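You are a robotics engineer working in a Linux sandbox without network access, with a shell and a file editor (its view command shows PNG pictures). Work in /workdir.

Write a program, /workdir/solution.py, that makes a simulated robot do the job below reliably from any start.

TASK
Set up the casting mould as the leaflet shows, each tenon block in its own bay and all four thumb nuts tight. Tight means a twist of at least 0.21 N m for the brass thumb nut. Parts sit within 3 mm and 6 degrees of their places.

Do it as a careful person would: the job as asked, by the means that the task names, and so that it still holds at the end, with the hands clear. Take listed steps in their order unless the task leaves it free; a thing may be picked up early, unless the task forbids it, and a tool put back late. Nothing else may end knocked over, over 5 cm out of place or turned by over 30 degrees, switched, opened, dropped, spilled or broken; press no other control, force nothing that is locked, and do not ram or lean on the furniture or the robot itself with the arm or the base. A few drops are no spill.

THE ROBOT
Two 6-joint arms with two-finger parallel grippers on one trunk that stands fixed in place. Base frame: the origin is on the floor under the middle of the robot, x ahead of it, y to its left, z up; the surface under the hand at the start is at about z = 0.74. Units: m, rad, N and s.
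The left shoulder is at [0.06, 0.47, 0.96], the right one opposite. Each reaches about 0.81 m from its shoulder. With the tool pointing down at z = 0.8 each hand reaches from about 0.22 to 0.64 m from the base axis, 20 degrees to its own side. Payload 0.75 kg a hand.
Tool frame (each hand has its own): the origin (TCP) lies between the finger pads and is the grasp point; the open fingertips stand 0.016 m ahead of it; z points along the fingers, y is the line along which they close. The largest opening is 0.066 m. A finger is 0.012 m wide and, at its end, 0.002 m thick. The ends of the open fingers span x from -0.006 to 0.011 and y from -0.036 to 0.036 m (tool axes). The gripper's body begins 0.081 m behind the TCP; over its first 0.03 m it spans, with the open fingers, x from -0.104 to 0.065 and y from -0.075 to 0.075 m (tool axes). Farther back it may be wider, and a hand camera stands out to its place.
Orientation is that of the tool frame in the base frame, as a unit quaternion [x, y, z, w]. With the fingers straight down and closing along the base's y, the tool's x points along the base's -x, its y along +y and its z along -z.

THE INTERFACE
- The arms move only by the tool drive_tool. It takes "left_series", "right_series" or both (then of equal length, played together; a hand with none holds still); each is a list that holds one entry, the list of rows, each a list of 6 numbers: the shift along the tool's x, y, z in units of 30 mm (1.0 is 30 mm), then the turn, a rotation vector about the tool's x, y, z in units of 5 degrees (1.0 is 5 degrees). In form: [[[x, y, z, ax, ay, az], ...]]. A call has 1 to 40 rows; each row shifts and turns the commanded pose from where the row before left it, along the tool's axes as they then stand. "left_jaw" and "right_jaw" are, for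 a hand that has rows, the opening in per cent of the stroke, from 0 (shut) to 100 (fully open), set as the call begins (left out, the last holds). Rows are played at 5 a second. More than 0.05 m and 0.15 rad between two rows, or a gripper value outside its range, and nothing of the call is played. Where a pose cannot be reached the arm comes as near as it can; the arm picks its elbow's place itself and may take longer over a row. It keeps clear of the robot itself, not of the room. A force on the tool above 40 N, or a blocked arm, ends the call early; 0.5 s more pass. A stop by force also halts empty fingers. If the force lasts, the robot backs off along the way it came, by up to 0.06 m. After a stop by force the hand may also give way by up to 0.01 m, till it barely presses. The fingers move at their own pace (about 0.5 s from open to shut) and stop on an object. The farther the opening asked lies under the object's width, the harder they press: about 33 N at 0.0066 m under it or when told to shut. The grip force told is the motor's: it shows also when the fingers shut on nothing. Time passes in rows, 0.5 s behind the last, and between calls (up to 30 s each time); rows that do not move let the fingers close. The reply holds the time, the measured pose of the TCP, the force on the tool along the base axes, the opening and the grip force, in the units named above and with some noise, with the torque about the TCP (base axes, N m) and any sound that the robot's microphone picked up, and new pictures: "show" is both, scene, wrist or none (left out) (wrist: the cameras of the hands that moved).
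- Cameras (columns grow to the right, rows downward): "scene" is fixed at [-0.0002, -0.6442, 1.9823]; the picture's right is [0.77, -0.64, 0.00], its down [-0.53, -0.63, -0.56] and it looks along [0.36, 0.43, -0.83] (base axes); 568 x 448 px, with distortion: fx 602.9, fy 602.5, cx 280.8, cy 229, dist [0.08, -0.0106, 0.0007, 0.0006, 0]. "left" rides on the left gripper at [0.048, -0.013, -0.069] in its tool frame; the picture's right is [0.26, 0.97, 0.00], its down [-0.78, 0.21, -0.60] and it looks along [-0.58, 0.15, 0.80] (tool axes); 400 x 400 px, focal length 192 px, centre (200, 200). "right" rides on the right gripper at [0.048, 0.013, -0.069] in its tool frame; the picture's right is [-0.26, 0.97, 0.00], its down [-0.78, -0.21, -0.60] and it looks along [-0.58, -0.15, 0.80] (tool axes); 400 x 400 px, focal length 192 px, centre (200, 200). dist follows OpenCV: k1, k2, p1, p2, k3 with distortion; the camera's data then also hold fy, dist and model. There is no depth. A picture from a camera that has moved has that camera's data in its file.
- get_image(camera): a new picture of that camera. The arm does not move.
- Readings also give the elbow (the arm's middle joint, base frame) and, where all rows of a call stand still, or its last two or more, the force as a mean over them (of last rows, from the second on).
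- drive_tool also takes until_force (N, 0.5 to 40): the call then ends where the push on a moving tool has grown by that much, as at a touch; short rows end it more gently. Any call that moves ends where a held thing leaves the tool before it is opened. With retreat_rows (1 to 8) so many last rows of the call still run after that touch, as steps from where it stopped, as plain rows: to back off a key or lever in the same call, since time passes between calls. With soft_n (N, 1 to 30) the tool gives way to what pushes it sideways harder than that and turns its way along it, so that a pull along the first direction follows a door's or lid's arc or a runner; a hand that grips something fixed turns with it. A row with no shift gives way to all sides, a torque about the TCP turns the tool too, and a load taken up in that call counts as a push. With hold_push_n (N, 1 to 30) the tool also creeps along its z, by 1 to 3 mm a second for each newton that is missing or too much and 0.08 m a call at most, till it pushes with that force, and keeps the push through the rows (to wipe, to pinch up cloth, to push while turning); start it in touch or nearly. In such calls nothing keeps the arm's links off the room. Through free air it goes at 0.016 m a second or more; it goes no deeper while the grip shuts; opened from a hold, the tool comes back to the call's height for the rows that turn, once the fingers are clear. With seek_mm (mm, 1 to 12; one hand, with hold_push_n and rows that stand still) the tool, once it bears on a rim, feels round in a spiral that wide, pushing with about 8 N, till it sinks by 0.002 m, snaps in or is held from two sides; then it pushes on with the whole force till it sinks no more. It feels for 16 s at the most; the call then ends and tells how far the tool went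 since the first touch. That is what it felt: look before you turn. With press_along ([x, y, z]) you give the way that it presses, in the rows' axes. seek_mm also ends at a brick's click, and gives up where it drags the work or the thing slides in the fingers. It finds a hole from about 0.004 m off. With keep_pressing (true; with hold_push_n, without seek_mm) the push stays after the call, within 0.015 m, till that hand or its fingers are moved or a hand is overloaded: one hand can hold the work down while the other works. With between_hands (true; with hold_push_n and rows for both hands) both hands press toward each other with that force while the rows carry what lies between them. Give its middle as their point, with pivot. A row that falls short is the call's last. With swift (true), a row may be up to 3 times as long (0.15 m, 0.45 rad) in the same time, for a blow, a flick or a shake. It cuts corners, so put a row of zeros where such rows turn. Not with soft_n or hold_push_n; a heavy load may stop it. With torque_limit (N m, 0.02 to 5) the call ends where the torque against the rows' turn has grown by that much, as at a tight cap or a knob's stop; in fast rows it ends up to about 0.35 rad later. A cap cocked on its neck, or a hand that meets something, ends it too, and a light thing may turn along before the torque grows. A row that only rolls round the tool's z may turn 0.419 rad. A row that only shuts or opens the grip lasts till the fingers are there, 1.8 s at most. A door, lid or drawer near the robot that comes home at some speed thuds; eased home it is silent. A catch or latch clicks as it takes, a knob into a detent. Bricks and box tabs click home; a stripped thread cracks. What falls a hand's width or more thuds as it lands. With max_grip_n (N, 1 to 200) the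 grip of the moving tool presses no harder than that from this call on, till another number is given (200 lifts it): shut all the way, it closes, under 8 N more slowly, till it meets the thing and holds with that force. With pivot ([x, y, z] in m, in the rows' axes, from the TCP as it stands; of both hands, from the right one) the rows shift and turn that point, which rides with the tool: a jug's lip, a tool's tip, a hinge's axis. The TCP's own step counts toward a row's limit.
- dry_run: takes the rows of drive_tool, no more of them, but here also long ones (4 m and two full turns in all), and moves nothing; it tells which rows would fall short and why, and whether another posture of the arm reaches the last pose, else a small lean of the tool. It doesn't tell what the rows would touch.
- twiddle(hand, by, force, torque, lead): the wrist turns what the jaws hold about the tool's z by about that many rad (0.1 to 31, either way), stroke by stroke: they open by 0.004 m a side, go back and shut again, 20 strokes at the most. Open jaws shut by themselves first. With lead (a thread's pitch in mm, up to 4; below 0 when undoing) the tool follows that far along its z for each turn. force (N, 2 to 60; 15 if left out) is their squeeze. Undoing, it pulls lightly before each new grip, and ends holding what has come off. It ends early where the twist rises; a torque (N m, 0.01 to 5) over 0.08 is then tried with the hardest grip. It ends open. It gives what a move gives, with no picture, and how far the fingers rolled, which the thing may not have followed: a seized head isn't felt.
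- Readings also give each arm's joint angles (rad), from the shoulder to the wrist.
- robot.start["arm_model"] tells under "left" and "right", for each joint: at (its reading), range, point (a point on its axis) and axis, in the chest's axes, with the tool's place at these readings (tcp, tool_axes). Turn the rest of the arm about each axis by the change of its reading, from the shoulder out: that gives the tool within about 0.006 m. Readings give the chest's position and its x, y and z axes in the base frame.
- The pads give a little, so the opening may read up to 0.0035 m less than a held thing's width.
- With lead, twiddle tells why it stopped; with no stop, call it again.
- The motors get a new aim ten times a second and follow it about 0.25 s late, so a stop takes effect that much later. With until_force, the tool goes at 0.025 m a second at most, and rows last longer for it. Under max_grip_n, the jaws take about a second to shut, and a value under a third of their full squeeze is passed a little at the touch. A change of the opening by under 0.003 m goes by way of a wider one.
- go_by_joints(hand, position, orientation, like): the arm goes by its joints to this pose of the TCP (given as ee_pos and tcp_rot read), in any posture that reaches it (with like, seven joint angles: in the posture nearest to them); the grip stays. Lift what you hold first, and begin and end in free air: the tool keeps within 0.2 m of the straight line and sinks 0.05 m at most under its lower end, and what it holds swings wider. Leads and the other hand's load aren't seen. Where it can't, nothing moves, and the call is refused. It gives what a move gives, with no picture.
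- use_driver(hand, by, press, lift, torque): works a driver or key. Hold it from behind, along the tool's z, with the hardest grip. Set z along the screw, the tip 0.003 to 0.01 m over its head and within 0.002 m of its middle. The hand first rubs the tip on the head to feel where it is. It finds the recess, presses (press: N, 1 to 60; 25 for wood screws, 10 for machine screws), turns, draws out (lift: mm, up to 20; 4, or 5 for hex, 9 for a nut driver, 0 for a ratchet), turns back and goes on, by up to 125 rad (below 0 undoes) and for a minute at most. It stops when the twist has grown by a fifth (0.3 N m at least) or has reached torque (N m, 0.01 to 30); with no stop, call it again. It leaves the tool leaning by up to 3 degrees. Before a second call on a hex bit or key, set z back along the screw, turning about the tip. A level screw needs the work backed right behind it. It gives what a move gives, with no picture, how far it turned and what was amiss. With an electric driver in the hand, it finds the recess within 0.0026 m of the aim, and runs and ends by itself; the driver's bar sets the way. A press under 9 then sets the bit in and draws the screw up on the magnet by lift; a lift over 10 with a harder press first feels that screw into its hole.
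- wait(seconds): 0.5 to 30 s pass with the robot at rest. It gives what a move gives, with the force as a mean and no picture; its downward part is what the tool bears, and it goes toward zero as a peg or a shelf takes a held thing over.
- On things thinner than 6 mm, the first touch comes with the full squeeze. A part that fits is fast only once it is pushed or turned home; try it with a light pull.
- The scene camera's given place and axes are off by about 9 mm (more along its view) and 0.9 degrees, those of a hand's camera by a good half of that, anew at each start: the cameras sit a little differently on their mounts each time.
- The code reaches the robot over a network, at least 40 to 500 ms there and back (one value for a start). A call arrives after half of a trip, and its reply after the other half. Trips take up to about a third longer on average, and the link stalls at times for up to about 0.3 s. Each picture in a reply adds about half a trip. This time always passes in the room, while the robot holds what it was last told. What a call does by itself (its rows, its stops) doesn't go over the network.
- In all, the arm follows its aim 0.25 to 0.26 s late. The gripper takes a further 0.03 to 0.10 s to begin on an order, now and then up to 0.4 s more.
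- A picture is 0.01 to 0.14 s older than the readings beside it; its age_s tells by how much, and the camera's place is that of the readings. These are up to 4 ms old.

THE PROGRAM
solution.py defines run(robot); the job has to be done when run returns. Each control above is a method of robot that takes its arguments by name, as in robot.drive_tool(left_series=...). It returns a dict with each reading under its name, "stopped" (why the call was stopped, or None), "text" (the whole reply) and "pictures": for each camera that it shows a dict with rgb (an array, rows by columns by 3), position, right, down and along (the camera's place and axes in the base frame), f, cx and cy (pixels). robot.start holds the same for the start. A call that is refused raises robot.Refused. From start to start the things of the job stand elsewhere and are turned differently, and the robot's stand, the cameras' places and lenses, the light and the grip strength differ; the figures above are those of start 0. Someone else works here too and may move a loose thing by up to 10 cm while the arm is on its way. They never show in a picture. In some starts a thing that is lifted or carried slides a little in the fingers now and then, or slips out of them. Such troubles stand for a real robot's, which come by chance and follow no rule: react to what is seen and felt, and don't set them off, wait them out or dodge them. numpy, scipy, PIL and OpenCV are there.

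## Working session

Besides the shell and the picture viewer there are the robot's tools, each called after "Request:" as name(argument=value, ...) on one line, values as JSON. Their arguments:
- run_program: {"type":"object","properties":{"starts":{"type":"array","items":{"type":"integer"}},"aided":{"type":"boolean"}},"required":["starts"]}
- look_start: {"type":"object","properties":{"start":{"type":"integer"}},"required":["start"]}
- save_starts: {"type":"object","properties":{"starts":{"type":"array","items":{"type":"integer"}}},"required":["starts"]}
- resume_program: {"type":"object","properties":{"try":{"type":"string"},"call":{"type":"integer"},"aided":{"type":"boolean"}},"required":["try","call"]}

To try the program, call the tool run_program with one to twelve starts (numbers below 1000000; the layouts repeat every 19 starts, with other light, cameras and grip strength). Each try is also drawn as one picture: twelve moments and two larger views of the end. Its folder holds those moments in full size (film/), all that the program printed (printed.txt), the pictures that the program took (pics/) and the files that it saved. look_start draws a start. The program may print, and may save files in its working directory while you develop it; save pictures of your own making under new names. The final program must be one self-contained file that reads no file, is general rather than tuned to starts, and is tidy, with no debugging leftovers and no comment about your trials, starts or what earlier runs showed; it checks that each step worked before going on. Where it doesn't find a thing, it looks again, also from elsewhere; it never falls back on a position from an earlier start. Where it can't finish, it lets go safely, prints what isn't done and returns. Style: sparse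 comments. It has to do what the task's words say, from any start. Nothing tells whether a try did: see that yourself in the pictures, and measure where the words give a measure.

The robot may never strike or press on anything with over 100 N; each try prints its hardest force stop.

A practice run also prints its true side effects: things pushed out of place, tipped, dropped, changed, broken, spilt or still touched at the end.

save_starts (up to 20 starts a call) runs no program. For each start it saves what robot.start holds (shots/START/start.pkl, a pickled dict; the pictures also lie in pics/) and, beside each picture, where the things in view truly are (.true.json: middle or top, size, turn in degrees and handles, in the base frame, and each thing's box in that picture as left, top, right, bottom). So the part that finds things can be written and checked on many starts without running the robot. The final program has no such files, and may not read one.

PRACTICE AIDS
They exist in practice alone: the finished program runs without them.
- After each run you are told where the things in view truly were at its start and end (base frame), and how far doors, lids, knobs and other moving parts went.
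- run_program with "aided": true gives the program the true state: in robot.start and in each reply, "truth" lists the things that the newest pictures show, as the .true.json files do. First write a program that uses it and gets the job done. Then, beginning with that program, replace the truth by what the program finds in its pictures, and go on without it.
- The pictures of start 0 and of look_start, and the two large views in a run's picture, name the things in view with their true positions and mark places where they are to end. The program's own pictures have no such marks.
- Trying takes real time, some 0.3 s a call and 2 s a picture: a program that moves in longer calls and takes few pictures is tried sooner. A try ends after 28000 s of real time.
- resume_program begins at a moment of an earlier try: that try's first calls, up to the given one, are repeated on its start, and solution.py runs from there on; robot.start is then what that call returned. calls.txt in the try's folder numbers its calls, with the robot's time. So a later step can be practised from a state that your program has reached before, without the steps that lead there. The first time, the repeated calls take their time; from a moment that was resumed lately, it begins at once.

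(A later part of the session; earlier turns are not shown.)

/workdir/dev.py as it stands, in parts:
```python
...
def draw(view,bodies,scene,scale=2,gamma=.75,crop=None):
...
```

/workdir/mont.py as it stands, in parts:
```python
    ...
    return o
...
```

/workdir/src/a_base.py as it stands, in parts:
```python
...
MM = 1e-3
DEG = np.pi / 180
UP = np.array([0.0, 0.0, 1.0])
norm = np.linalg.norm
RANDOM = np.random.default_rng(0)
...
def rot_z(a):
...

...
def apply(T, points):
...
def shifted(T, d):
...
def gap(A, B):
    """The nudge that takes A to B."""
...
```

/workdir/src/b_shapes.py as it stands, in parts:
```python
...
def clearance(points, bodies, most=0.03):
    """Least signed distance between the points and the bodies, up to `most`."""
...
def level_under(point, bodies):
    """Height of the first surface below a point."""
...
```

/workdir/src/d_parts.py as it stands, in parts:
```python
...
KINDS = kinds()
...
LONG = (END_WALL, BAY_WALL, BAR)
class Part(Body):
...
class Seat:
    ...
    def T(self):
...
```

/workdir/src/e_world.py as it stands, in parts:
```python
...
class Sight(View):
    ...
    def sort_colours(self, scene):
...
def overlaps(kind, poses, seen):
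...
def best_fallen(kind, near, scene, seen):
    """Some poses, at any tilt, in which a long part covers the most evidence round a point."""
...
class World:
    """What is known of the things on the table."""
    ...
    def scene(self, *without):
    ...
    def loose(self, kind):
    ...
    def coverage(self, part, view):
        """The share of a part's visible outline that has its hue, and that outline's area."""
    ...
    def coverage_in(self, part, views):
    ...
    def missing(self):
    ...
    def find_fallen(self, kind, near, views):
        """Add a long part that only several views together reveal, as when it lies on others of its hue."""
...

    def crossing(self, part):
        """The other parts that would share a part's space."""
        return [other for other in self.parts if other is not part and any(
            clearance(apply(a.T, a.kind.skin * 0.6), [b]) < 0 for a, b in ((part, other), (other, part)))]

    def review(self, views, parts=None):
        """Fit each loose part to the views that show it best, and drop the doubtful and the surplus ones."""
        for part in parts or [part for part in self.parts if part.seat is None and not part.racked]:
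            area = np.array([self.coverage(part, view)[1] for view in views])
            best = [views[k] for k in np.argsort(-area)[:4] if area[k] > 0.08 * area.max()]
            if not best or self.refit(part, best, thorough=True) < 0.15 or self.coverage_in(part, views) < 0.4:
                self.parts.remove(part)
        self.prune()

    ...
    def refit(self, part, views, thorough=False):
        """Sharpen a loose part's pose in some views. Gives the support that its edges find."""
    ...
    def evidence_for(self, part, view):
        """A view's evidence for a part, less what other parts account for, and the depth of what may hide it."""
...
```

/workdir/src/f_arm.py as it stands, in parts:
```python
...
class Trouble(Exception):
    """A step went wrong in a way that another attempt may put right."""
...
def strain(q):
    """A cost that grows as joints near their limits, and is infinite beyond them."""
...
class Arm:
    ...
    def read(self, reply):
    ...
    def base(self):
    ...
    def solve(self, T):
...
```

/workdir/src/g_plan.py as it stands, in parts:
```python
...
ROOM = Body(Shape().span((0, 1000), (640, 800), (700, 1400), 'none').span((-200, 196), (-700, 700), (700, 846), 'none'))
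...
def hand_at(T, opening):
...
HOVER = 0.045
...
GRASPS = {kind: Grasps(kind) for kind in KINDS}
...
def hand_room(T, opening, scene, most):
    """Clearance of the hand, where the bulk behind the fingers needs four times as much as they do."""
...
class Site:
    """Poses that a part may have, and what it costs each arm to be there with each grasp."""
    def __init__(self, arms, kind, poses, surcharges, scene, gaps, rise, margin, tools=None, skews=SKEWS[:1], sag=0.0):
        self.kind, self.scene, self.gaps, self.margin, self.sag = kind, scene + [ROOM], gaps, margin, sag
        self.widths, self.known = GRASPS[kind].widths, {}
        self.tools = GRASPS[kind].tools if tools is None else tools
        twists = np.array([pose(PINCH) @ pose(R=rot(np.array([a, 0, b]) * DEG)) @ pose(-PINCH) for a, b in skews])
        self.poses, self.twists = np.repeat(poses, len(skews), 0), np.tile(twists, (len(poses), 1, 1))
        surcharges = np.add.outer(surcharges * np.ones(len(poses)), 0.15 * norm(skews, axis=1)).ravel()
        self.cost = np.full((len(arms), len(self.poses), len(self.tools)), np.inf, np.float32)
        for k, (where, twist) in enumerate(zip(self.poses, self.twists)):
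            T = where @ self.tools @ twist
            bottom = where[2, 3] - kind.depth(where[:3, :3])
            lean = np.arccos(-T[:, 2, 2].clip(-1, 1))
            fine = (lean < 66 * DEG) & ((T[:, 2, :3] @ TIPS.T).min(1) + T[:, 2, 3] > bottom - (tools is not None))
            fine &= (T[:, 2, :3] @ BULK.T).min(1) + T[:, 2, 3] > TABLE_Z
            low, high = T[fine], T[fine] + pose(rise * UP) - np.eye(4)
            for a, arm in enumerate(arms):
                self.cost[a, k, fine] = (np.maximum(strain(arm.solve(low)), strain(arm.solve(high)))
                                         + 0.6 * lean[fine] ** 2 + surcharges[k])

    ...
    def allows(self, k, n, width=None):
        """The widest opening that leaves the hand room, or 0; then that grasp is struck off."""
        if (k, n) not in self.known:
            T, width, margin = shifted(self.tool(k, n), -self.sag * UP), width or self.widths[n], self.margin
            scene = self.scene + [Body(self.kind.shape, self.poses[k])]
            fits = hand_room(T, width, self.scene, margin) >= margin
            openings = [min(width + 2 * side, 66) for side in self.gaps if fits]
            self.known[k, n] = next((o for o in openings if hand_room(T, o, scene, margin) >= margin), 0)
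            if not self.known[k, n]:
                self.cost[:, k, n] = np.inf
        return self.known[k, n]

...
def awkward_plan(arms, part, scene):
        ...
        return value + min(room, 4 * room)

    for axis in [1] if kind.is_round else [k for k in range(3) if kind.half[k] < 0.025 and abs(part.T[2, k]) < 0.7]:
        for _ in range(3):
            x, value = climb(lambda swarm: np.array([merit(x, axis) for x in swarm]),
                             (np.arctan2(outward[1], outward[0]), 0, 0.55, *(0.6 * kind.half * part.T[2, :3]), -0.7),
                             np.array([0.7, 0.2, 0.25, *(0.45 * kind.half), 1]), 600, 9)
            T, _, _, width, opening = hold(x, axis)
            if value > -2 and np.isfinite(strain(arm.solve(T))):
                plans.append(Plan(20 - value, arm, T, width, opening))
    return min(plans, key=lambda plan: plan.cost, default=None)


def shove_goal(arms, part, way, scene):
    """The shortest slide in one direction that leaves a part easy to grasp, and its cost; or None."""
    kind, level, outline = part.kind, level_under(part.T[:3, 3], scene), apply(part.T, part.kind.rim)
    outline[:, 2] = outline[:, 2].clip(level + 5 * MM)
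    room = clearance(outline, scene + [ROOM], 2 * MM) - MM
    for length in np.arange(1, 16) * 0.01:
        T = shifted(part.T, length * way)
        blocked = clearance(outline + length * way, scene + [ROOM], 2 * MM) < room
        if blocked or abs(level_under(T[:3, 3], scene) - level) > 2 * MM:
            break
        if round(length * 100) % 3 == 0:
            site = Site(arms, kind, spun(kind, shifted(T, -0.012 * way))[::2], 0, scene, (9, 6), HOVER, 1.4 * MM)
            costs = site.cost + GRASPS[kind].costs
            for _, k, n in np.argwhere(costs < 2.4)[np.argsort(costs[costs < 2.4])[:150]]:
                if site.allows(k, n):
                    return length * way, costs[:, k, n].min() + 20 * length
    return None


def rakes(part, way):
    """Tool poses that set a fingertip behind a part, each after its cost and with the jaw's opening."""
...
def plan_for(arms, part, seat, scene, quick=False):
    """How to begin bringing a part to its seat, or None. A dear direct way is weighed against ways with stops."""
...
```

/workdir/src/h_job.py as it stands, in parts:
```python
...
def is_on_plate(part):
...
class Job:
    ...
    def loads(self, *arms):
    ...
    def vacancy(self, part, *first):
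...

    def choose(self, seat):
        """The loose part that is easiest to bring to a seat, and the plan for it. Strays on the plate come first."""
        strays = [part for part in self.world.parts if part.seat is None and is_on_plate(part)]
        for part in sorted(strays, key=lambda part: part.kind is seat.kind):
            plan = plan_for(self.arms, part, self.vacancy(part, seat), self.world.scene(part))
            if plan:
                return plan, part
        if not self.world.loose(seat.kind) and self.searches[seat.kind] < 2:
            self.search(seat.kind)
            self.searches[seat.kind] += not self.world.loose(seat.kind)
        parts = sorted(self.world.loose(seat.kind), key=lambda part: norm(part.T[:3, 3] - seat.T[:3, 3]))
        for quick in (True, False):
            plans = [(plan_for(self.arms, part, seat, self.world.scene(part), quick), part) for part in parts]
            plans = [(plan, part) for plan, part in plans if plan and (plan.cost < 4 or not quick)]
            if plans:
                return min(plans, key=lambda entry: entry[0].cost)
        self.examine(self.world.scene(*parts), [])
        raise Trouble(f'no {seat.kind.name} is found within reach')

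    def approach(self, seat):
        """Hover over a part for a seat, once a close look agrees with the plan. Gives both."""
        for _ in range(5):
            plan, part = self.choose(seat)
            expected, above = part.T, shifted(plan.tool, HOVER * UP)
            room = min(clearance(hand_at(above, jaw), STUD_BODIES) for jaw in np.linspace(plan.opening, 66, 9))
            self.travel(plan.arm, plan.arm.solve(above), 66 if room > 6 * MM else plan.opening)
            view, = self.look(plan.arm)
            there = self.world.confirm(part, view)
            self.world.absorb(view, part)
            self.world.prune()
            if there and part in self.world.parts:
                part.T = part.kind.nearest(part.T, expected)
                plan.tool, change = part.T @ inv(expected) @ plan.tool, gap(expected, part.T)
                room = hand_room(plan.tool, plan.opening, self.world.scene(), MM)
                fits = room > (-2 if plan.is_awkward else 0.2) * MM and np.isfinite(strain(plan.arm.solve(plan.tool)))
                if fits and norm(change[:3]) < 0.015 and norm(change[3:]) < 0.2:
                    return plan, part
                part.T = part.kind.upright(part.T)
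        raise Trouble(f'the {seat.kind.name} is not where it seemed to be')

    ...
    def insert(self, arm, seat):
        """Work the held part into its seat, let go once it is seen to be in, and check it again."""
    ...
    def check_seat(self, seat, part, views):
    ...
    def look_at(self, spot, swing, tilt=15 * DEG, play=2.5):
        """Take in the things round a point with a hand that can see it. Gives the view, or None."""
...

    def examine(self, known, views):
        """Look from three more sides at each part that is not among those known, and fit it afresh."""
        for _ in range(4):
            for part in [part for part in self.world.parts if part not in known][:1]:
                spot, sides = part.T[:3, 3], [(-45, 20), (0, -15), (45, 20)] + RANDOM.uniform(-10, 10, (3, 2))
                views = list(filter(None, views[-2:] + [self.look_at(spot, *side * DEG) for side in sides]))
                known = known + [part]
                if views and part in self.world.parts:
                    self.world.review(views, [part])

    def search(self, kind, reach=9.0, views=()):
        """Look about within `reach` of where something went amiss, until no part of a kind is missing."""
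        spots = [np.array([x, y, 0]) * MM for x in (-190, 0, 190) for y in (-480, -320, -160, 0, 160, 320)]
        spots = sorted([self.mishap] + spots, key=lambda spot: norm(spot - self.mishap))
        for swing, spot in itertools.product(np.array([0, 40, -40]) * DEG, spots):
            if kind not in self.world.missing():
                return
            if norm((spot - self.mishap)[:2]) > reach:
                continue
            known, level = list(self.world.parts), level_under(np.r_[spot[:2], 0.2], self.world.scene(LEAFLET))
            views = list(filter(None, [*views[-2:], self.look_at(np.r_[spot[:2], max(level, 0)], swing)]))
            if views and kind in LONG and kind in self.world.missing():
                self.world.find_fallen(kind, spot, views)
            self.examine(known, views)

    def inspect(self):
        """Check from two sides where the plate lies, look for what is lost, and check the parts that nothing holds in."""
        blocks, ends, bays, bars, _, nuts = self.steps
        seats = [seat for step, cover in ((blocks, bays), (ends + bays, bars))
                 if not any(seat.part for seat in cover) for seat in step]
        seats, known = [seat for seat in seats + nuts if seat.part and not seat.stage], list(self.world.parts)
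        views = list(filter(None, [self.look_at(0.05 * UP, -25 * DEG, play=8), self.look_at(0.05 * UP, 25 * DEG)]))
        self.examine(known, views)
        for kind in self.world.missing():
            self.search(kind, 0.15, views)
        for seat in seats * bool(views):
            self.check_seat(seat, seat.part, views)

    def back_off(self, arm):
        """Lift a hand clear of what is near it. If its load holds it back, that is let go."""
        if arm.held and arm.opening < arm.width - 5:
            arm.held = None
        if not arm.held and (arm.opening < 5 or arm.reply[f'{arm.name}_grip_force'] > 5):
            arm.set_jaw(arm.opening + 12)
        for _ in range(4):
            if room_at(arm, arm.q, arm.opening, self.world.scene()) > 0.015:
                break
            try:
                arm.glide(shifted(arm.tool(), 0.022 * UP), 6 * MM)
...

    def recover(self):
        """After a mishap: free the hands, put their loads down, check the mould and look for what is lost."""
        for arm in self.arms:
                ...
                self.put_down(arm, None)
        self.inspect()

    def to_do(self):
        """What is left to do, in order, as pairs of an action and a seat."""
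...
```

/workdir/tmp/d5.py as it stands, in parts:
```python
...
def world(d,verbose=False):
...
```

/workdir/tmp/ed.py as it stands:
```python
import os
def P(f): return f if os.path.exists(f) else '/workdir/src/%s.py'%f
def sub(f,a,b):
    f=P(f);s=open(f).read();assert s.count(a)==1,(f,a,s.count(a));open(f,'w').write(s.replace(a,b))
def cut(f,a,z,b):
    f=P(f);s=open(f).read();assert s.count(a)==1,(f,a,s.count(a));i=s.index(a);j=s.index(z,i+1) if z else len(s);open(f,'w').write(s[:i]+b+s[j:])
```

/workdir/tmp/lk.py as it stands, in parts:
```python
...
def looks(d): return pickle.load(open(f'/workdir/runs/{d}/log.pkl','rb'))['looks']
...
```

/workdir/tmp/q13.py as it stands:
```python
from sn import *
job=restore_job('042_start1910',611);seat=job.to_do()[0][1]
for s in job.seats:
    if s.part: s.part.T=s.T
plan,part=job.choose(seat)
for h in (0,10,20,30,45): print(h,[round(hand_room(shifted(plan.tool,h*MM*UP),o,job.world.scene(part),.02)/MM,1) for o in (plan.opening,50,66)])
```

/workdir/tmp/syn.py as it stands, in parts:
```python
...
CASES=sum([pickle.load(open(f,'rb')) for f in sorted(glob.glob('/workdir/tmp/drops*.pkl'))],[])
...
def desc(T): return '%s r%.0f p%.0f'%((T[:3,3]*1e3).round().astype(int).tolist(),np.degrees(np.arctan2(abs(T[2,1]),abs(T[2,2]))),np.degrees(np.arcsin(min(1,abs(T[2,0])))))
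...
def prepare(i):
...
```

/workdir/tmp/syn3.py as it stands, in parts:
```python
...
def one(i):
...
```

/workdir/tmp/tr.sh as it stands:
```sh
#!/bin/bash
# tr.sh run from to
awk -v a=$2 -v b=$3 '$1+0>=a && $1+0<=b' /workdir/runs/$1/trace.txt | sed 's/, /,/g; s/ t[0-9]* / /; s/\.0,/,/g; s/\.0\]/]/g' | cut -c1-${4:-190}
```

```bash
cd /workdir/tmp; pkill -f syn2.py; cat > e_f3.py <<'EOF'
from ed import *
sub('g_plan','''        self.widths, self.known = GRASPS[kind].widths, {}
''','''        self.widths, self.known, self.lifts = GRASPS[kind].widths, {}, np.arange(0, rise + MM, 0.015)
''')
sub('g_plan','''            self.known[k, n] = next((o for o in openings if hand_room(T, o, scene, margin) >= margin), 0)
''','''            way = [shifted(T, lift * UP) for lift in self.lifts]
            self.known[k, n] = next((o for o in openings if all(hand_room(U, o, scene, margin) >= margin for U in way)), 0)
''')
sub('g_plan','''            if value > -2 and np.isfinite(strain(arm.solve(T))):
''','''            headroom = min(hand_room(shifted(T, lift * MM * UP), opening, scene, MM) for lift in (15, 30, 45))
            if value > -2 and headroom > -MM and np.isfinite(strain(arm.solve(T))):
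''')
sub('h_job','clearance(hand_at(above, jaw), STUD_BODIES) for jaw in np.linspace(plan.opening, 66, 9))','clearance(hand_at(above, jaw), self.world.scene()) for jaw in np.linspace(plan.opening, 66, 9))')
EOF
python3 e_f3.py; cd /workdir; export OPENBLAS_NUM_THREADS=1; python3 tmp/q13.py; cat > tmp/q14.py <<'EOF'
# do the usual plans change?
import sys,glob,pickle,numpy as np,types,time
def load(d):
    m=types.ModuleType('m');exec(''.join(open(f).read() for f in sorted(glob.glob(f'/workdir/{d}/[a-y]_*.py'))),m.__dict__);return m
M=[load(d) for d in ('src_041','src')]
def restore(m,S):
    S=pickle.loads(S)
    class R: Refused=KeyError;start={**S['start'],'pictures':S['cams']}
    job=m.Job(R);m.PLATE.T[:]=S['plate'];m.LEAFLET.T,m.ROOM.T=S['leaflet'],S['room']
    def up(d):
        p=m.Part(m.KINDS[d['kind']],d['T']);p.__dict__.update({k:v for k,v in d.items() if k!='kind'});return p
    job.world.parts=P=[up(d) for d in S['parts']]
    for s,(d,k) in zip(job.seats,S['seats']):
        if k is not None: s.place=d['place'];s.part=P[k];P[k].seat=s;s.stage=d['stage']
    for a,d in zip(job.arms,S['arms']): a.__dict__.update(d);a.held=None
    return job
for run in sys.argv[1:]:
    SS=pickle.load(open(f'/workdir/runs/{run}/snaps.pkl','rb'));same=0;T=[0,0]
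    for c in sorted(SS):
        if pickle.loads(SS[c])['name'].startswith(('run','tight','end ')) and 'wall' not in pickle.loads(SS[c])['name'] or pickle.loads(SS[c])['name']=='end': continue
        R=[]
        for k,m in enumerate(M):
            job=restore(m,SS[c]);seat=job.to_do()[0][1];t=time.time()
            if not job.world.loose(seat.kind): break
            plan,part=job.choose(seat);T[k]+=time.time()-t;above=m.shifted(plan.tool,m.HOVER*m.UP)
            R.append((round(float(plan.cost),2),round(plan.opening),min(m.clearance(m.hand_at(above,j),job.world.scene() if k else m.STUD_BODIES) for j in np.linspace(plan.opening,66,9))>.006))
        if len(R)==2 and R[0]!=R[1]: print(run,c,seat.kind.name,R,flush=True)
        else: same+=1
    print(run,'same',same,np.round(T),flush=True)
EOF
(timeout 300 python3 tmp/q14.py 038_start45 038_start53 > tmp/a.txt 2>&1 & timeout 300 python3 tmp/q14.py 038_start56 038_start58 > tmp/c.txt 2>&1; wait); cat tmp/a.txt tmp/c.txt
```

```text
0 [np.float64(2.0), np.float64(2.0), np.float64(2.0)]
10 [np.float64(11.6), np.float64(10.9), np.float64(10.1)]
20 [np.float64(13.7), np.float64(13.2), np.float64(12.5)]
30 [np.float64(16.0), np.float64(15.5), np.float64(14.9)]
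45 [np.float64(19.4), np.float64(19.0), np.float64(18.6)]
038_start45 same 24 [47. 56.]
038_start53 same 28 [39. 42.]
038_start56 same 27 [74. 78.]
038_start58 same 23 [24. 27.]
```

```bash
cd /workdir; export OPENBLAS_NUM_THREADS=1; python3 - <<'EOF' > tmp/ids.txt
import sys;sys.path.insert(0,'/workdir/tmp')
from syn import *
ids=[i for i,c in enumerate(CASES) if i>32 and c['s']<.45 and not (abs(c['T'][2,2])>.99)]
print(*ids[::2]);print(*ids[1::2])
EOF
cat tmp/ids.txt; (timeout 330 python3 tmp/syn2.py $(sed -n 1p tmp/ids.txt) > tmp/a.txt 2>&1 & timeout 330 python3 tmp/syn2.py $(sed -n 2p tmp/ids.txt) > tmp/c.txt 2>&1; wait); cat tmp/a.txt tmp/c.txt | sort -n | paste - -
```

```text
38 42 45 49 60 63 68 72 74 80 85
41 43 46 56 62 66 71 73 77 84 98
38 end w [138, 256, 28] r20 p2  c17 18s	41 clamp [4, -126, 13] r28 p1  c18 shove 15s
42 end w [97, 119, 45] r64 p5  c16 21s	43 bay w [-4, 256, 22] r14 p0  c5 3s
45 end w [127, 255, 27] r21 p2  c3 2s	46 end w [10, 178, 35] r0 p8  c3 4s
49 bay w [54, 251, 15] r90 p0  c17 30s	56 bay w [20, 255, 15] r89 p0  c17 31s
60 end w [69, 251, 18] r90 p0  NONE 14s	62 bay w [11, 155, 39] r90 p24  c17 22s
63 bay w [41, 251, 22] r14 p0  c0 0s	66 end w [144, 253, 21] r55 p0  c16 35s
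68 bay w [-11, 249, 26] r17 p4  c0 0s	71 end w [71, 197, 19] r60 p0  c17 25s
72 end w [144, 256, 21] r55 p0  c16 34s	73 bay w [-24, 153, 40] r88 p24  c17 22s
74 end w [124, 254, 26] r28 p0  c1 0s	77 bay w [16, 192, 27] r29 p4  c1 0s
80 bay w [14, 255, 15] r89 p0  c17 31s	84 clamp [20, -112, 29] r55 p8  c5 5s
85 end w [93, 222, 18] r90 p0  c17 23s	98 end w [69, 255, 18] r90 p0  c19 15s
```

```bash
cd /workdir/tmp; cat > e_f4.py <<'EOF'
from ed import *
cut('h_job','    def choose(self, seat):','    def approach(','''    def first_plan(self, parts, seat):
        """A plan for the first of some parts that can be got at, and that part; or None."""
        plans = ((plan_for(self.arms, part, self.vacancy(part, seat), self.world.scene(part)), part) for part in parts)
        return next(((plan, part) for plan, part in plans if plan), None)

    def choose(self, seat):
        """The loose part that is easiest to bring to a seat, and the plan for it.

        Strays on the plate come first, and so does whatever hems in a part that is needed."""
        strays = [part for part in self.world.parts if part.seat is None and is_on_plate(part)]
        choice = self.first_plan(sorted(strays, key=lambda part: part.kind is seat.kind), seat)
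        if choice:
            return choice
        if not self.world.loose(seat.kind) and self.searches[seat.kind] < 2:
            self.search(seat.kind)
            self.searches[seat.kind] += not self.world.loose(seat.kind)
        parts = sorted(self.world.loose(seat.kind), key=lambda part: norm(part.T[:3, 3] - seat.T[:3, 3]))
        for quick in (True, False):
            plans = [(plan_for(self.arms, part, seat, self.world.scene(part), quick), part) for part in parts]
            plans = [(plan, part) for plan, part in plans if plan and (plan.cost < 4 or not quick)]
            if plans:
                return min(plans, key=lambda entry: entry[0].cost)
        gaps = {part: clearance(apply(part.T, part.kind.skin), parts)
                for part in self.world.parts if part.seat is None and part not in parts}
        choice = self.first_plan([part for part in sorted(gaps, key=gaps.get) if gaps[part] < 0.025], seat)
        if choice:
            return choice
        self.examine(self.world.scene(*parts), [])
        raise Trouble(f'no {seat.kind.name} is found within reach')

''')
EOF
python3 e_f4.py; cd /workdir; export OPENBLAS_NUM_THREADS=1; cat > tmp/q15.py <<'EOF'
from syn import *
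job,lost=prepare(5);print(CASES[5]['run'],job.arms[1].base[:3,3],lost.T)
job.world.parts=[p for p in job.world.parts if p.seat or p.kind is not lost.kind]+[lost];scene=job.world.scene(lost)
for h in (0,90,180,270):
    way=rot_z(h*DEG)[:,0];o=list(rakes(lost,way));print(h,len(o),o and shove_goal(job.arms,lost,way,scene),[np.isfinite(strain(a.solve(np.array([t for _,t,_ in o])))).sum() for a in job.arms if o])
EOF
python3 tmp/q15.py
```

```text
038_start67 [-0.435 -0.543  0.209] [[ 1.    -0.029 -0.001  0.014]
 [-0.026 -0.872 -0.489 -0.124]
 [ 0.013  0.489 -0.872  0.013]
 [ 0.     0.     0.     1.   ]]
0 2880 None [np.int64(1086), np.int64(1901)]
90 576 None [np.int64(80), np.int64(351)]
180 2880 None [np.int64(0), np.int64(63)]
270 576 None [np.int64(0), np.int64(172)]
```

```bash
cd /workdir/tmp; python3 - <<'EOF'
from ed import *
sub('g_plan','room = clearance(outline, scene + [ROOM], 2 * MM) - MM','room = clearance(outline, scene + [ROOM], 2 * MM) - (3 if kind in LONG else 1) * MM')
EOF
cd /workdir; export OPENBLAS_NUM_THREADS=1; (python3 tmp/syn2.py 5 & python3 tmp/syn.py 60; wait); time timeout 300 python3 tmp/syn3.py 70:100; for r in 1905 1906 1913 1915; do echo == $r; grep "DROP\|NOT SEATED" runs/042_start$r/trace.txt | cut -c1-130 | head -8; done
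```

```text
5 clamp [14, -124, 13] r29 p1  NONE 13s
  60 end w [69, 251, 18] r90 p0: other c6 e1.6 looks4 19s 
bad 0 of 1
70 end w [28, 12, 53] r85 p15: looks5 6s UNSEATED['blu']
76 bay w [45, 131, 49] r81 p24: looks17 11s UNSEATED['end'] MISSING['bay']
83 bay w [-7, 28, 55] r89 p16: looks15 8s MISSING['was']
bad 3 of 30
== 1905
58 t118 DROP blue tenon block [46.0, 47.0, 59.0]
148 t288 DROP red tenon block [-186.0, -66.0, 57.0]
341 t714 DROP bay wall [1.0, 75.0, 159.0]
433 t874  NOT SEATED bay wall at (-23, 0) mm on the plate [0.08, 0.24, 0.23][0.11, 0.26, 0.28] [3.7, 37.3, 15.0][-6.3, -89.5, -10.
== 1906
374 t732 DROP clamp bar [-96.0, -34.0, 214.0]
416 t822 DROP clamp bar [-35.0, -182.0, 172.0]
== 1913
76 t123 DROP blue tenon block [-40.0, -103.0, 156.0]
190 t324 DROP red tenon block [-228.0, -122.0, 27.0]
251 t421  NOT SEATED red tenon block at (-46, 47) mm on the plate [0.4, 0.54][0.71, 0.86] [-0.0, -0.1, 2.6][-0.3, -3.2, 0.1] fit0.
271 t447  NOT SEATED red tenon block at (-46, 47) mm on the plate [0.45, 0.56][0.77, 0.89] [-0.1, -0.7, 2.6][-1.7, -2.8, -0.5] fit
289 t470  NOT SEATED red tenon block at (-46, 47) mm on the plate [0.43, 0.56][0.74, 0.89] [0.1, -1.0, 2.6][-0.5, -2.8, -0.4] fit0
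498 t802 DROP clamp bar [1.0, 43.0, 122.0]
639 t1058  NOT SEATED clamp bar at (0, 42) mm on the plate [0.21, 0.41, 0.4][0.26, 0.47, 0.47] [0.8, 0.3, 11.9][1.2, 0.1, 0.1] fit
671 t1098  NOT SEATED clamp bar at (0, 42) mm on the plate [0.22, 0.43, 0.24][0.27, 0.49, 0.3] [0.4, -0.1, 11.7][1.0, -0.2, -0.0] 
== 1915
38 t65 DROP blue tenon block [-90.0, -295.0, 75.0]
171 t290  NOT SEATED red tenon block at (-46, 47) mm on the plate [0.46, 0.52][0.75, 0.84] [0.5, -1.1, 3.9][-2.5, -12.4, -1.5] fit
445 t742 DROP clamp bar [32.0, -77.0, 201.0]
453 t758  NOT SEATED end wall at (0, -83) mm on the plate [0.14, 0.15, 0.0][0.08, 0.08, -0.0] [0.1, -0.6, 0.7][-0.2, -0.0, 0.1] fi
661 t1161 DROP bay wall [-183.0, 173.0, 160.0]
1053 t1842 DROP bay wall [-198.0, -115.0, 92.0]
real	1m26.195s
user	2m42.578s
sys	0m2.817s
```

```bash
cd /workdir; export OPENBLAS_NUM_THREADS=1; cat > tmp/q16.py <<'EOF'
from syn3 import *
f=World.is_seated
def g(s,part,seat,views):
    part0=part.T;part.T=seat.T.copy();c=[np.round(s.coverage(part,v),2).tolist() for v in views];part.T=part0
    r=f(s,part,seat,views)
    if not r: print(seat,c,part.fit,gap(seat.T,part.T)*1e3,[(p.kind.name,desc(p.T)) for p in s.parts if not p.seat and p.kind in LONG])
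    return r
World.is_seated=g
for k in range(3): print(one(int(sys.argv[1])))
EOF
(python3 tmp/q16.py 70 > tmp/a.txt & python3 tmp/q16.py 76; wait); cat tmp/a.txt; cat >> tmp/q15.py <<'EOF'
way=-lost.T[:3,0]*[1,1,0];kind=lost.kind
outline=apply(lost.T,kind.rim);outline[:,2]=outline[:,2].clip(5*MM)
for L in (0,.03,.06,.09,.12,.15):
    T=shifted(lost.T,L*way);site=Site(job.arms,kind,[shifted(T,-.012*way)],0,scene,(9,6),HOVER,1.4*MM);costs=site.cost+GRASPS[kind].costs
    ok=[round(float(costs[a,k,n]),1) for a,k,n in np.argwhere(costs<6)[np.argsort(costs[costs<6])] if site.allows(k,n)]
    print(L,clearance(outline+L*way,scene+[ROOM],2*MM),level_under(T[:3,3],scene),(costs<2.4).sum(),ok[:3])
EOF
python3 tmp/q15.py | tail -6
```

```text
end wall at (0, 83) mm on the plate [[0.93, 6289.01], [0.96, 1929.17]] 0.6308648628226953 [-1.955 -1.169  0.031  3.029  0.425 12.919] [('bay wall', '[-98, 255, 21] r0 p0'), ('bay wall', '[-53, 255, 21] r0 p0'), ('clamp bar', '[15, -149, 16] r0 p0'), ('clamp bar', '[15, -205, 16] r0 p0'), ('bay wall', '[45, 131, 49] r81 p24')]
("76 bay w [45, 131, 49] r81 p24: looks17 11s UNSEATED['end'] MISSING['bay']", True)
end wall at (0, 83) mm on the plate [[0.93, 6281.22], [0.97, 1928.89]] 0.6312677870094947 [-2.066 -1.151  0.034  3.014  0.205 13.269] [('bay wall', '[-98, 255, 21] r0 p0'), ('bay wall', '[-53, 255, 21] r0 p0'), ('clamp bar', '[15, -149, 16] r0 p0'), ('clamp bar', '[15, -205, 16] r0 p0'), ('bay wall', '[45, 131, 49] r81 p24')]
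("76 bay w [45, 131, 49] r81 p24: looks17 12s UNSEATED['end'] MISSING['bay']", True)
end wall at (0, 83) mm on the plate [[0.93, 6291.05], [0.97, 1917.7]] 0.6329796024251226 [-1.95  -1.184  0.025  3.03   0.436 12.379] [('bay wall', '[-98, 255, 21] r0 p0'), ('bay wall', '[-53, 255, 21] r0 p0'), ('clamp bar', '[15, -149, 16] r0 p0'), ('clamp bar', '[15, -205, 16] r0 p0'), ('bay wall', '[45, 131, 49] r81 p24')]
("76 bay w [45, 131, 49] r81 p24: looks17 13s UNSEATED['end'] MISSING['bay']", True)
blue tenon block at (46, 47) mm on the plate [[0.92, 520.05], [0.0, 0.0]] 0.27568727381433783 [ -3.798  -0.929   6.736 384.175 -50.7   208.332] [('bay wall', '[-98, 255, 21] r0 p0'), ('bay wall', '[-53, 255, 21] r0 p0'), ('bay wall', '[-8, 255, 21] r0 p0'), ('bay wall', '[37, 256, 21] r0 p0'), ('clamp bar', '[15, -149, 16] r0 p0'), ('clamp bar', '[15, -205, 16] r0 p0'), ('end wall', '[-224, 118, 11] r0 p0'), ('end wall', '[28, 12, 53] r85 p15')]
("70 end w [28, 12, 53] r85 p15: looks5 7s UNSEATED['blu']", True)
blue tenon block at (46, 47) mm on the plate [[0.91, 525.51], [0.0, 0.0]] 0.22445691058044676 [ -3.142  -0.511   4.238 249.357 -70.188 280.469] [('bay wall', '[-98, 255, 21] r0 p0'), ('bay wall', '[-53, 255, 21] r0 p0'), ('bay wall', '[-8, 255, 21] r0 p0'), ('bay wall', '[37, 256, 21] r0 p0'), ('clamp bar', '[15, -149, 16] r0 p0'), ('clamp bar', '[15, -205, 16] r0 p0'), ('end wall', '[-224, 118, 11] r0 p0'), ('end wall', '[28, 12, 53] r85 p15')]
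("70 end w [28, 12, 53] r85 p15: looks5 6s UNSEATED['blu']", True)
blue tenon block at (46, 47) mm on the plate [[0.92, 519.93], [0.0, 0.0]] 0.46909414060516835 [ -1.709  -1.842   6.443 297.098  91.179 -68.546] [('bay wall', '[-98, 255, 21] r0 p0'), ('bay wall', '[-53, 255, 21] r0 p0'), ('bay wall', '[-8, 255, 21] r0 p0'), ('bay wall', '[37, 256, 21] r0 p0'), ('clamp bar', '[15, -149, 16] r0 p0'), ('clamp bar', '[15, -205, 16] r0 p0'), ('end wall', '[-224, 118, 11] r0 p0'), ('end wall', '[28, 12, 53] r85 p15')]
("70 end w [28, 12, 53] r85 p15: looks5 7s UNSEATED['blu']", True)
0 -2.206920938013779e-05 -1.252296877307657e-14 151 []
0.03 -0.00025977392913295594 -1.252296877307657e-14 234 []
0.06 -0.00025977392913294206 -1.252296877307657e-14 304 []
0.09 -0.00025977392913294206 -1.252296877307657e-14 369 []
0.12 -0.00025977392913295594 -1.252296877307657e-14 426 [1.1, 1.2, 1.2]
0.15 -0.00025977392913294206 -0.012000000000024528 482 [0.4, 0.5, 0.5]
```

```bash
cd /workdir/tmp; cat > e_f5.py <<'EOF'
from ed import *
cut('h_job','    def inspect(self):','    def back_off','''    def view_plate(self):
        """Look from two sides where the plate lies. Gives the views."""
        return list(filter(None, [self.look_at(0.05 * UP, -25 * DEG, play=8), self.look_at(0.05 * UP, 25 * DEG)]))

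    def inspect(self):
        """Check the parts on the plate that nothing holds in yet, and look for those that are gone."""
        blocks, ends, bays, bars, _, nuts = self.steps
        seats = [seat for step, cover in ((blocks, bays), (ends + bays, bars))
                 if not any(seat.part for seat in cover) for seat in step]
        seats, views = [seat for seat in seats + nuts if seat.part and not seat.stage], self.view_plate()
        for seat in seats * bool(views):
            self.check_seat(seat, seat.part, views)
        for seat in seats:
            if not seat.part:
                self.search(seat.kind, 0.15, views)

''')
sub('h_job','''        self.inspect()
''','''        if self.world.missing():
            known, views = list(self.world.parts), self.view_plate()
            self.examine(known, views)
            for kind in self.world.missing():
                self.search(kind, 0.15, views)
        self.inspect()
''')
sub('h_job','put their loads down, check the mould and look for what is lost.','put their loads down, look for what is lost and check the mould.')
EOF
python3 e_f5.py; cat > ln2.py <<'EOF'
# real pictures: ghosts where nothing is missing, and seated parts taken out of the model
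from lk import *
import time
run=sys.argv[1];Ls=looks(run)
def setup(ns):
    V=[restore(Ls[n])[0] for n in ns];_,parts,_=restore(Ls[ns[-1]]);W=World();W.parts=parts
    for p,(k,T,s) in zip(parts,Ls[ns[-1]]['parts']): p.seat=s or None;p.racked=True
    for v in V: v.sort_colours(W.scene())
    return W,V
for k in KINDS: k.count=9
def key(L): return (L['held'] is None,[k for k,T,s in L['parts'] if s],len(L['parts']))
sets=[];n=0
while n<len(Ls)-1:
    if Ls[n]['held'] is None and key(Ls[n])==key(Ls[n+1]): sets.append([n,n+1]);n+=2
    else: n+=1
for ns in sets[:int(sys.argv[2])]:
    out=[]
    for kind in LONG:
        W,V=setup(ns);P=list(W.parts);W.find_fallen(kind,np.zeros(3),V)
        out+=['GHOST %s %s f%.2f'%(kind.name,(p.T[:3,3]*1e3).round(),p.fit) for p in W.parts if p not in P]
        W,V=setup(ns);S=[p for p in W.parts if p.kind is kind and p.seat]
        if S:
            W.parts.remove(S[-1]);P=list(W.parts);W.find_fallen(kind,np.zeros(3),V);N=[p for p in W.parts if p not in P]
            out+=['%s e%.1f'%(kind.name[:3],norm(N[0].T[:3,3]-S[-1].T[:3,3])/MM) if N else kind.name[:3]+' MISS']
    print(run,ns,len(P),out,flush=True)
EOF
cd /workdir; export OPENBLAS_NUM_THREADS=1; (python3 tmp/ln2.py 041_start1902 14 > tmp/a.txt & python3 tmp/ln2.py 042_start1900 16; wait); cat tmp/a.txt
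```

```text
042_start1900 [28, 29] 18 []
042_start1900 [39, 40] 18 ['end e5.0']
042_start1900 [55, 56] 19 ['end e16.3']
042_start1900 [63, 64] 19 ['end MISS', 'bay MISS']
042_start1900 [73, 74] 19 ['end MISS', 'bay MISS']
042_start1900 [77, 78] 18 ['end MISS', 'GHOST bay wall [ 28. 194.  15.] f0.66', 'bay MISS']
042_start1900 [79, 80] 19 ['end e11.2', 'bay MISS']
042_start1900 [82, 83] 18 ['end MISS', 'bay MISS']
042_start1900 [85, 86] 19 ['end MISS', 'GHOST bay wall [-131.  155.   13.] f0.41', 'bay MISS', 'GHOST clamp bar [-131.  151.   65.] f0.20']
042_start1900 [87, 88] 19 ['end MISS', 'bay MISS']
042_start1900 [89, 90] 19 ['end MISS', 'bay MISS']
042_start1900 [91, 92] 19 ['end MISS', 'bay MISS']
042_start1900 [93, 94] 19 ['end MISS', 'bay MISS']
042_start1900 [95, 96] 19 ['end MISS', 'bay MISS']
042_start1900 [97, 98] 19 ['end MISS', 'bay MISS']
042_start1900 [99, 100] 19 ['end MISS', 'bay MISS']
041_start1902 [6, 7] 19 []
041_start1902 [8, 9] 19 ['end e11.1', 'GHOST bay wall [ 39. 108.  50.] f0.21']
041_start1902 [18, 19] 18 ['end e27.6']
041_start1902 [80, 81] 19 ['end e5.1']
041_start1902 [91, 92] 19 ['end e2.9']
041_start1902 [99, 100] 19 ['end e1.0']
```

```bash
cd /workdir; export OPENBLAS_NUM_THREADS=1; cat > tmp/ln3.py <<'EOF'
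import sys;A=sys.argv[:];sys.argv=[A[0],A[1],0]
from ln2 import *
ns=eval(A[2]);ims=[]
for kind in (END_WALL,BAY_WALL):
    W,V=setup(ns);S=[p for p in W.parts if p.kind is kind and p.seat]
    if S: W.parts.remove(S[-1])
    part=Part(kind,np.eye(4));seen=[(v,*W.evidence_for(part,v)) for v in V]
    G=best_fallen(kind,np.zeros(3),W.scene(),seen)
    for T in G[:2]+[s.T for s in S[-1:]]: print(kind.name,(T[:3,3]*1e3).round(),T[2,:3].round(2),overlaps(kind,T[None],seen)[:,0].round())
    part.T=G[0];W.parts.append(part);f=W.refit(part,V,True);print(' refit',f,(part.T[:3,3]*1e3).round(),W.coverage_in(part,V),[p.kind.name for p in W.crossing(part)])
    if kind is END_WALL: ims+=[draw(v,[part],W.scene()+v.hand,1) for v in V]
    ims+=[cv2.cvtColor(((e+1)*127).astype(np.uint8),cv2.COLOR_GRAY2BGR) for _,e,_ in seen]
cv2.imwrite('/workdir/tmp/'+A[3],np.hstack(ims))
EOF
python3 tmp/ln3.py 042_start1900 [87,88] o1.png; python3 tmp/ln3.py 041_start1902 [8,9] o2.png; python3 mont.py tmp/o.png 1 0.75 tmp/o1.png tmp/o2.png
```

```text
end wall [-24.  88.  47.] [0.02 0.2  0.98] [ 8277. 12508.]
end wall [-12.  89.  51.] [-0.06  0.18 -0.98] [ 8219. 13892.]
end wall [-0. 83. 40.] [0. 0. 1.] [ 8427. 10660.]
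 refit 0.5947464229386432 [-0. 86. 41.] 0.9090205020904768 ['bay wall', 'bay wall']
bay wall [-25.  -1.  79.] [0.24 0.2  0.95] [3523. 4444.]
bay wall [-23.  -2.  68.] [-0.22  0.18  0.96] [3198. 4128.]
bay wall [-23.  -1.  43.] [0. 0. 1.] [3146. 4524.]
 refit 0.8210797664937839 [-22.   0.  43.] 0.8861574988917668 ['end wall', 'end wall']
end wall [ 11. -86.  44.] [ 0.11  0.29 -0.95] [1969. 2412.]
end wall [ -6. -88.  42.] [-0.    0.89 -0.45] [1895. 2055.]
end wall [  0. -83.  40.] [0. 0. 1.] [1788. 2178.]
 refit 0.3166276118887817 [ -1. -86.  45.] 0.9329081172219893 []
bay wall [35. 92. 45.] [-0.01  0.41 -0.91] [1602. 2971.]
bay wall [42. 98. 47.] [-0.03 -0.25  0.97] [1434. 2900.]
 refit 0.24177252763760948 [36. 92. 44.] 0.8493800730602488 []
```

View /workdir/tmp/o.png

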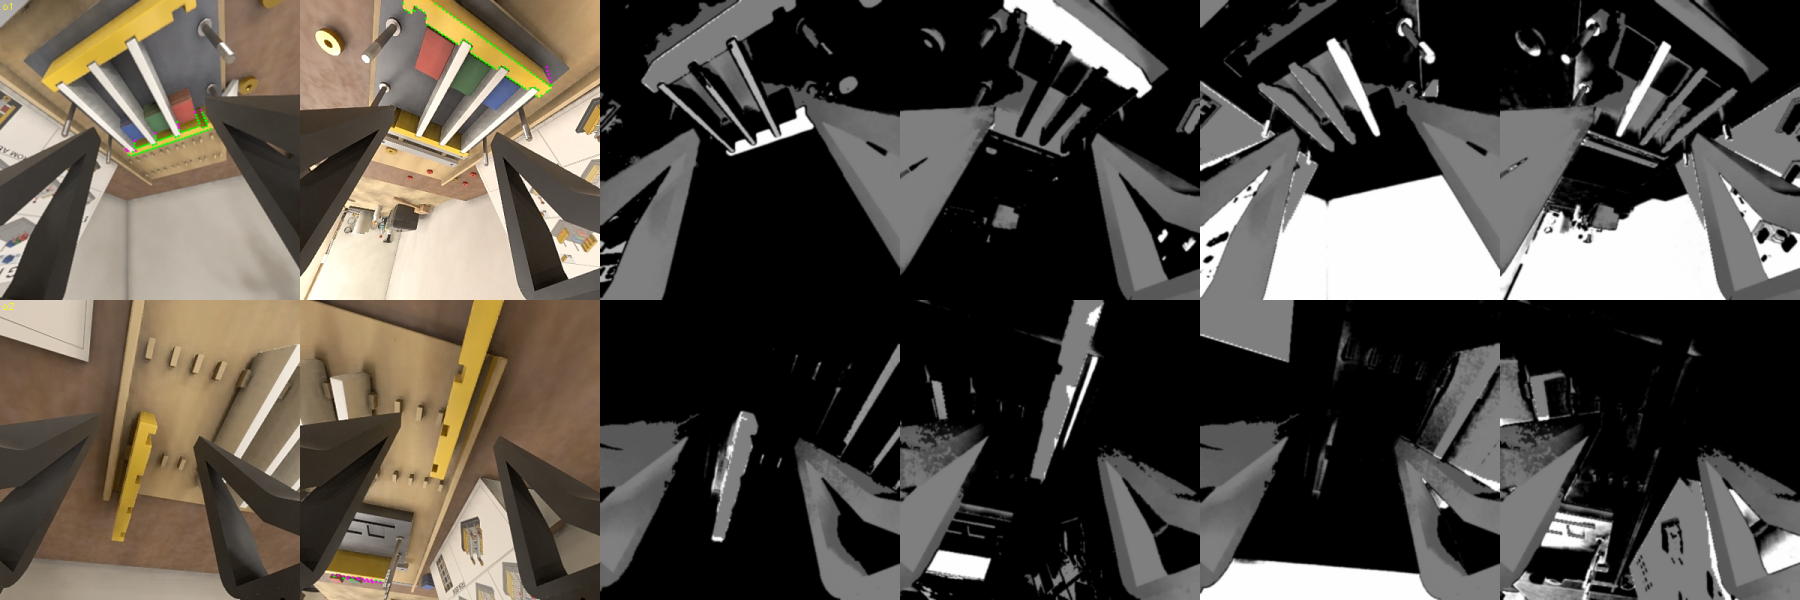

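```bash
cd /workdir/tmp; cat > e_f6.py <<'EOF'
from ed import *
cut('e_world','    def crossing(self, part):','    def review(','''    def crossing(self, part):
        """The other parts that would share a part's space. A bay wall may reach into an end wall's slot."""
        def enters(a, b):
            return (a.kind, b.kind) != (END_WALL, BAY_WALL) and clearance(apply(a.T, a.kind.skin * 0.6), [b]) < 0

        return [other for other in self.parts if other is not part and (enters(part, other) or enters(other, part))]

''')
cut('h_job','    def examine(self','    def search','''    def examine(self, known, views):
        """Look from three more sides at each part that is not among those known. It may have fallen into its seat."""
        for _ in range(4):
            part = next((part for part in self.world.parts if part not in known), None)
            if part is None:
                return
            spot, sides = part.T[:3, 3], [(-45, 20), (0, -15), (45, 20)] + RANDOM.uniform(-10, 10, (3, 2))
            views = list(filter(None, views[-2:] + [self.look_at(spot, *side * DEG) for side in sides]))
            known = known + [part]
            if views and part in self.world.parts:
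                self.world.review(views, [part])
            for seat in self.seats * (part.kind in (BAY_WALL, BAR)):
                if not seat.part and part in self.world.loose(seat.kind) and norm(gap(seat.T, part.T)[:3]) < 3 * MM:
                    self.check_seat(seat, part, views)

''')
EOF
python3 e_f6.py; cd /workdir; awk 'length>120{print FILENAME": "FNR": "length}' src/*.py; export OPENBLAS_NUM_THREADS=1; (python3 tmp/ln2.py 042_start1900 10 | cut -c14- > tmp/a.txt & python3 tmp/syn3.py 76 1 10 20 25 28; wait); cat tmp/a.txt;  tmp/tr.sh 042_start1906 416 440 130 | grep -v "land"; tmp/tr.sh 042_start1908 1 9999 130 | grep -A14 "DROP clamp" | tail -16
```

```text
src/g_plan.py: 185: 123
76 bay w [45, 131, 49] r81 p24: looks19 20s UNSEATED['end'] MISSING['bay']
bad 1 of 6
 [28, 29] 18 []
 [39, 40] 18 ['end e5.0']
 [55, 56] 19 ['end e16.3']
 [63, 64] 19 ['end e14.1', 'bay MISS']
 [73, 74] 19 ['end e3.4', 'bay e25.1']
 [77, 78] 18 ['end e1.7', 'GHOST bay wall [ 28. 194.  15.] f0.66', 'bay e0.7']
 [79, 80] 19 ['end e11.2', 'bay MISS']
 [82, 83] 18 ['end e2.1', 'bay e0.8']
 [85, 86] 19 ['end e6.3', 'GHOST bay wall [-131.  155.   13.] f0.41', 'bay e0.4', 'GHOST clamp bar [-131.  151.   65.] f0.20']
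 [87, 88] 19 ['end e1.4', 'bay e0.8']
416 DROP clamp bar [-35,-182,172]
418 TROUBLE dropped for practice
418 recover
421  look#111 cam [0.53] dr [0.2] pl [-0.4,0.9,-0.3]
424  look#112 cam [0.44] dr [0.4] pl [-0,1.1,-0.5]
424 SNAP clamp bar at (0,42) mm on the plate
424 plan clamp bar [-40,-214,5] tilt11 left c2.0 lean37 [45,0,3] direct
428  look#113 cam [0.39] dr [0.2] pl [-0,1.1,-0.5]
428  confirm True fit0.30 [-6,20.6,19.4][49.3,-58.4,-0.7]
428 plan clamp bar [-46,-193,25] tilt86 right c16.2 lean4 [0,-1,0] stop
431  look#114 cam [0.51] dr [0.2] pl [-0,1.1,-0.5]
431  confirm True fit0.43 [-7.7,11.8,-8.7][-58.4,61.8,-0.6]
431 plan clamp bar [-54,-182,16] tilt1 left c1.5 lean30 [15,0,2] direct
434  look#115 cam [0.44] dr [0.2] pl [-0,1.1,-0.5]
434  confirm True fit0.56 [4.3,-4.3,0][-0.8,0.1,-0.1]
401 DROP clamp bar [2,47,148]
403 TROUBLE dropped for practice
403 recover
407  look#93 cam [0.38] dr [0.2] pl [-0.3,-0.2,0.1]
410  look#94 cam [0.52] dr [0.4] pl [-0.3,-0.1,-0]
410 SNAP clamp bar at (0,42) mm on the plate
410 plan clamp bar [56,169,6] tilt0 left c0.3 lean20 [-0,-0,1] direct
412  look#95 cam [0.48] dr [0.4] pl [-0.3,-0.1,-0]
412  confirm False fit0.57 [0,0,0][0,0,0]
412 plan clamp bar [15,-205,16] tilt0 right c2.6 lean50 [-30,0,3] direct
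414  look#96 cam [0.52] dr [0.4] pl [-0.3,-0.1,-0]
414  confirm True fit0.51 [-0,-0.3,-0.1][-0,-0,-0]
417  land [2.5,0.7]
421  look#97 cam [0.46] dr [0.3] pl [-0.9,-0.2,-0.1] held[0.62,0.62,0.62][0.68,0.68,0.68] [-1,0.4,0.2][-0.5,0.1,0.4] at [10.5,-208
421  taken [-0.7,0.4,-0][-0.5,0,0.4]
```

```bash
cd /workdir; export OPENBLAS_NUM_THREADS=1; python3 - <<'EOF'
import sys;sys.path.insert(0,'/workdir/tmp');sys.argv=['x','76']
from syn3 import *
f=Job.look;P0=[]
def g(s,*a,**k):
    if not P0: P0.append(PLATE.T.copy());print([(p.kind.name,desc(p.T),p.racked) for p in s.world.parts if p.kind in LONG])
    r=f(s,*a,**k);print(a[0].name,(gap(P0[0],PLATE.T)*1e3).round(1)[[0,1,5]],(a[0].drift[:3,3]*1e3).round(1),len(s.world.parts));return r
Job.look=g
print(one(76))
EOF
```

```text
[('bay wall', '[-98, 255, 21] r0 p0', True), ('bay wall', '[-53, 255, 21] r0 p0', True), ('clamp bar', '[15, -149, 16] r0 p0', True), ('clamp bar', '[15, -205, 16] r0 p0', True), ('end wall', '[-1, -83, 40] r0 p0', False), ('end wall', '[0, 83, 40] r0 p0', False)]
left [-0.  -0.1  0.4] [-0. -0. -0.] 17
right [ 0.  -0.  -0.1] [-0.  0. -0.] 17
left [ 0.  -0.2 -0.5] [ 0. -0.  0.] 18
left [ 0.  -0.2 -0.5] [-0.   0.  -0.1] 18
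right [  0.5   0.9 -12.9] [-0.2 -0.2  0.2] 18
left [  0.6   0.9 -12.7] [ 0. -0. -0.] 18
left [  0.7   0.9 -13.1] [ 0.  0. -0.] 18
right [  0.8   0.9 -12.9] [ 0. -0. -0.] 18
left [  0.8   0.9 -13.7] [ 0.1  0.1 -0.2] 18
left [  0.8   0.8 -14.5] [-0. -0.  0.] 18
left [  0.7   0.8 -14.6] [-0.   0.  -0.1] 18
right [  0.9   1.4 -16.7] [-0. -0.  0.] 18
right [  0.9   1.3 -15.9] [ 0.   0.  -0.1] 18
right [  0.9   1.3 -15.6] [-0.  0. -0.] 18
left [  0.8   1.3 -15.8] [0. 0. 0.] 18
left [  0.8   1.3 -16. ] [-0.  0. -0.] 18
left [  0.8   1.2 -15.8] [-0. -0. -0.] 18
left [  0.8   1.2 -15.3] [-0. -0. -0.] 18
right [  0.8   1.2 -15.4] [ 0.  0. -0.] 18
("76 bay w [45, 131, 49] r81 p24: looks19 13s UNSEATED['end'] MISSING['bay']", True)
```

```bash
cd /workdir; python3 - <<'EOF'
import glob,re,collections,numpy as np
D=collections.defaultdict(list)
for f in glob.glob('runs/03[68]_*/trace.txt')+glob.glob('runs/04[012]_*/trace.txt'):
    for l in open(f):
        m=re.search(r'\d  SEATED (end wall|bay wall|clamp bar).*plate (\[.*?\])(\[.*?\])',l)
        if m:
            a=eval(m.group(2));D[m.group(1)].append(a[0])
            if len(a)==3: print(f[5:-10],l.strip()[:130])
for k,v in D.items(): print(k,len(v),np.percentile(v,[0,2,10,50]))
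EOF
sed -n 176,190p src/g_plan.py
```

```text
end wall 92 [0.42   0.4482 0.48   0.535 ]
bay wall 150 [0.64   0.6698 0.7    0.74  ]
clamp bar 62 [0.36   0.4644 0.501  0.595 ]

    def allows(self, k, n, width=None):
        """The widest opening that leaves the hand room, or 0; then that grasp is struck off."""
        if (k, n) not in self.known:
            T, width, margin = shifted(self.tool(k, n), -self.sag * UP), width or self.widths[n], self.margin
            scene = self.scene + [Body(self.kind.shape, self.poses[k])]
            fits = hand_room(T, width, self.scene, margin) >= margin
            openings = [min(width + 2 * side, 66) for side in self.gaps if fits]
            way = [shifted(T, lift * UP) for lift in self.lifts]
            self.known[k, n] = next((o for o in openings if all(hand_room(U, o, scene, margin) >= margin for U in way)), 0)
            if not self.known[k, n]:
                self.cost[:, k, n] = np.inf
        return self.known[k, n]

    def best(self, a, n, width=None):
```

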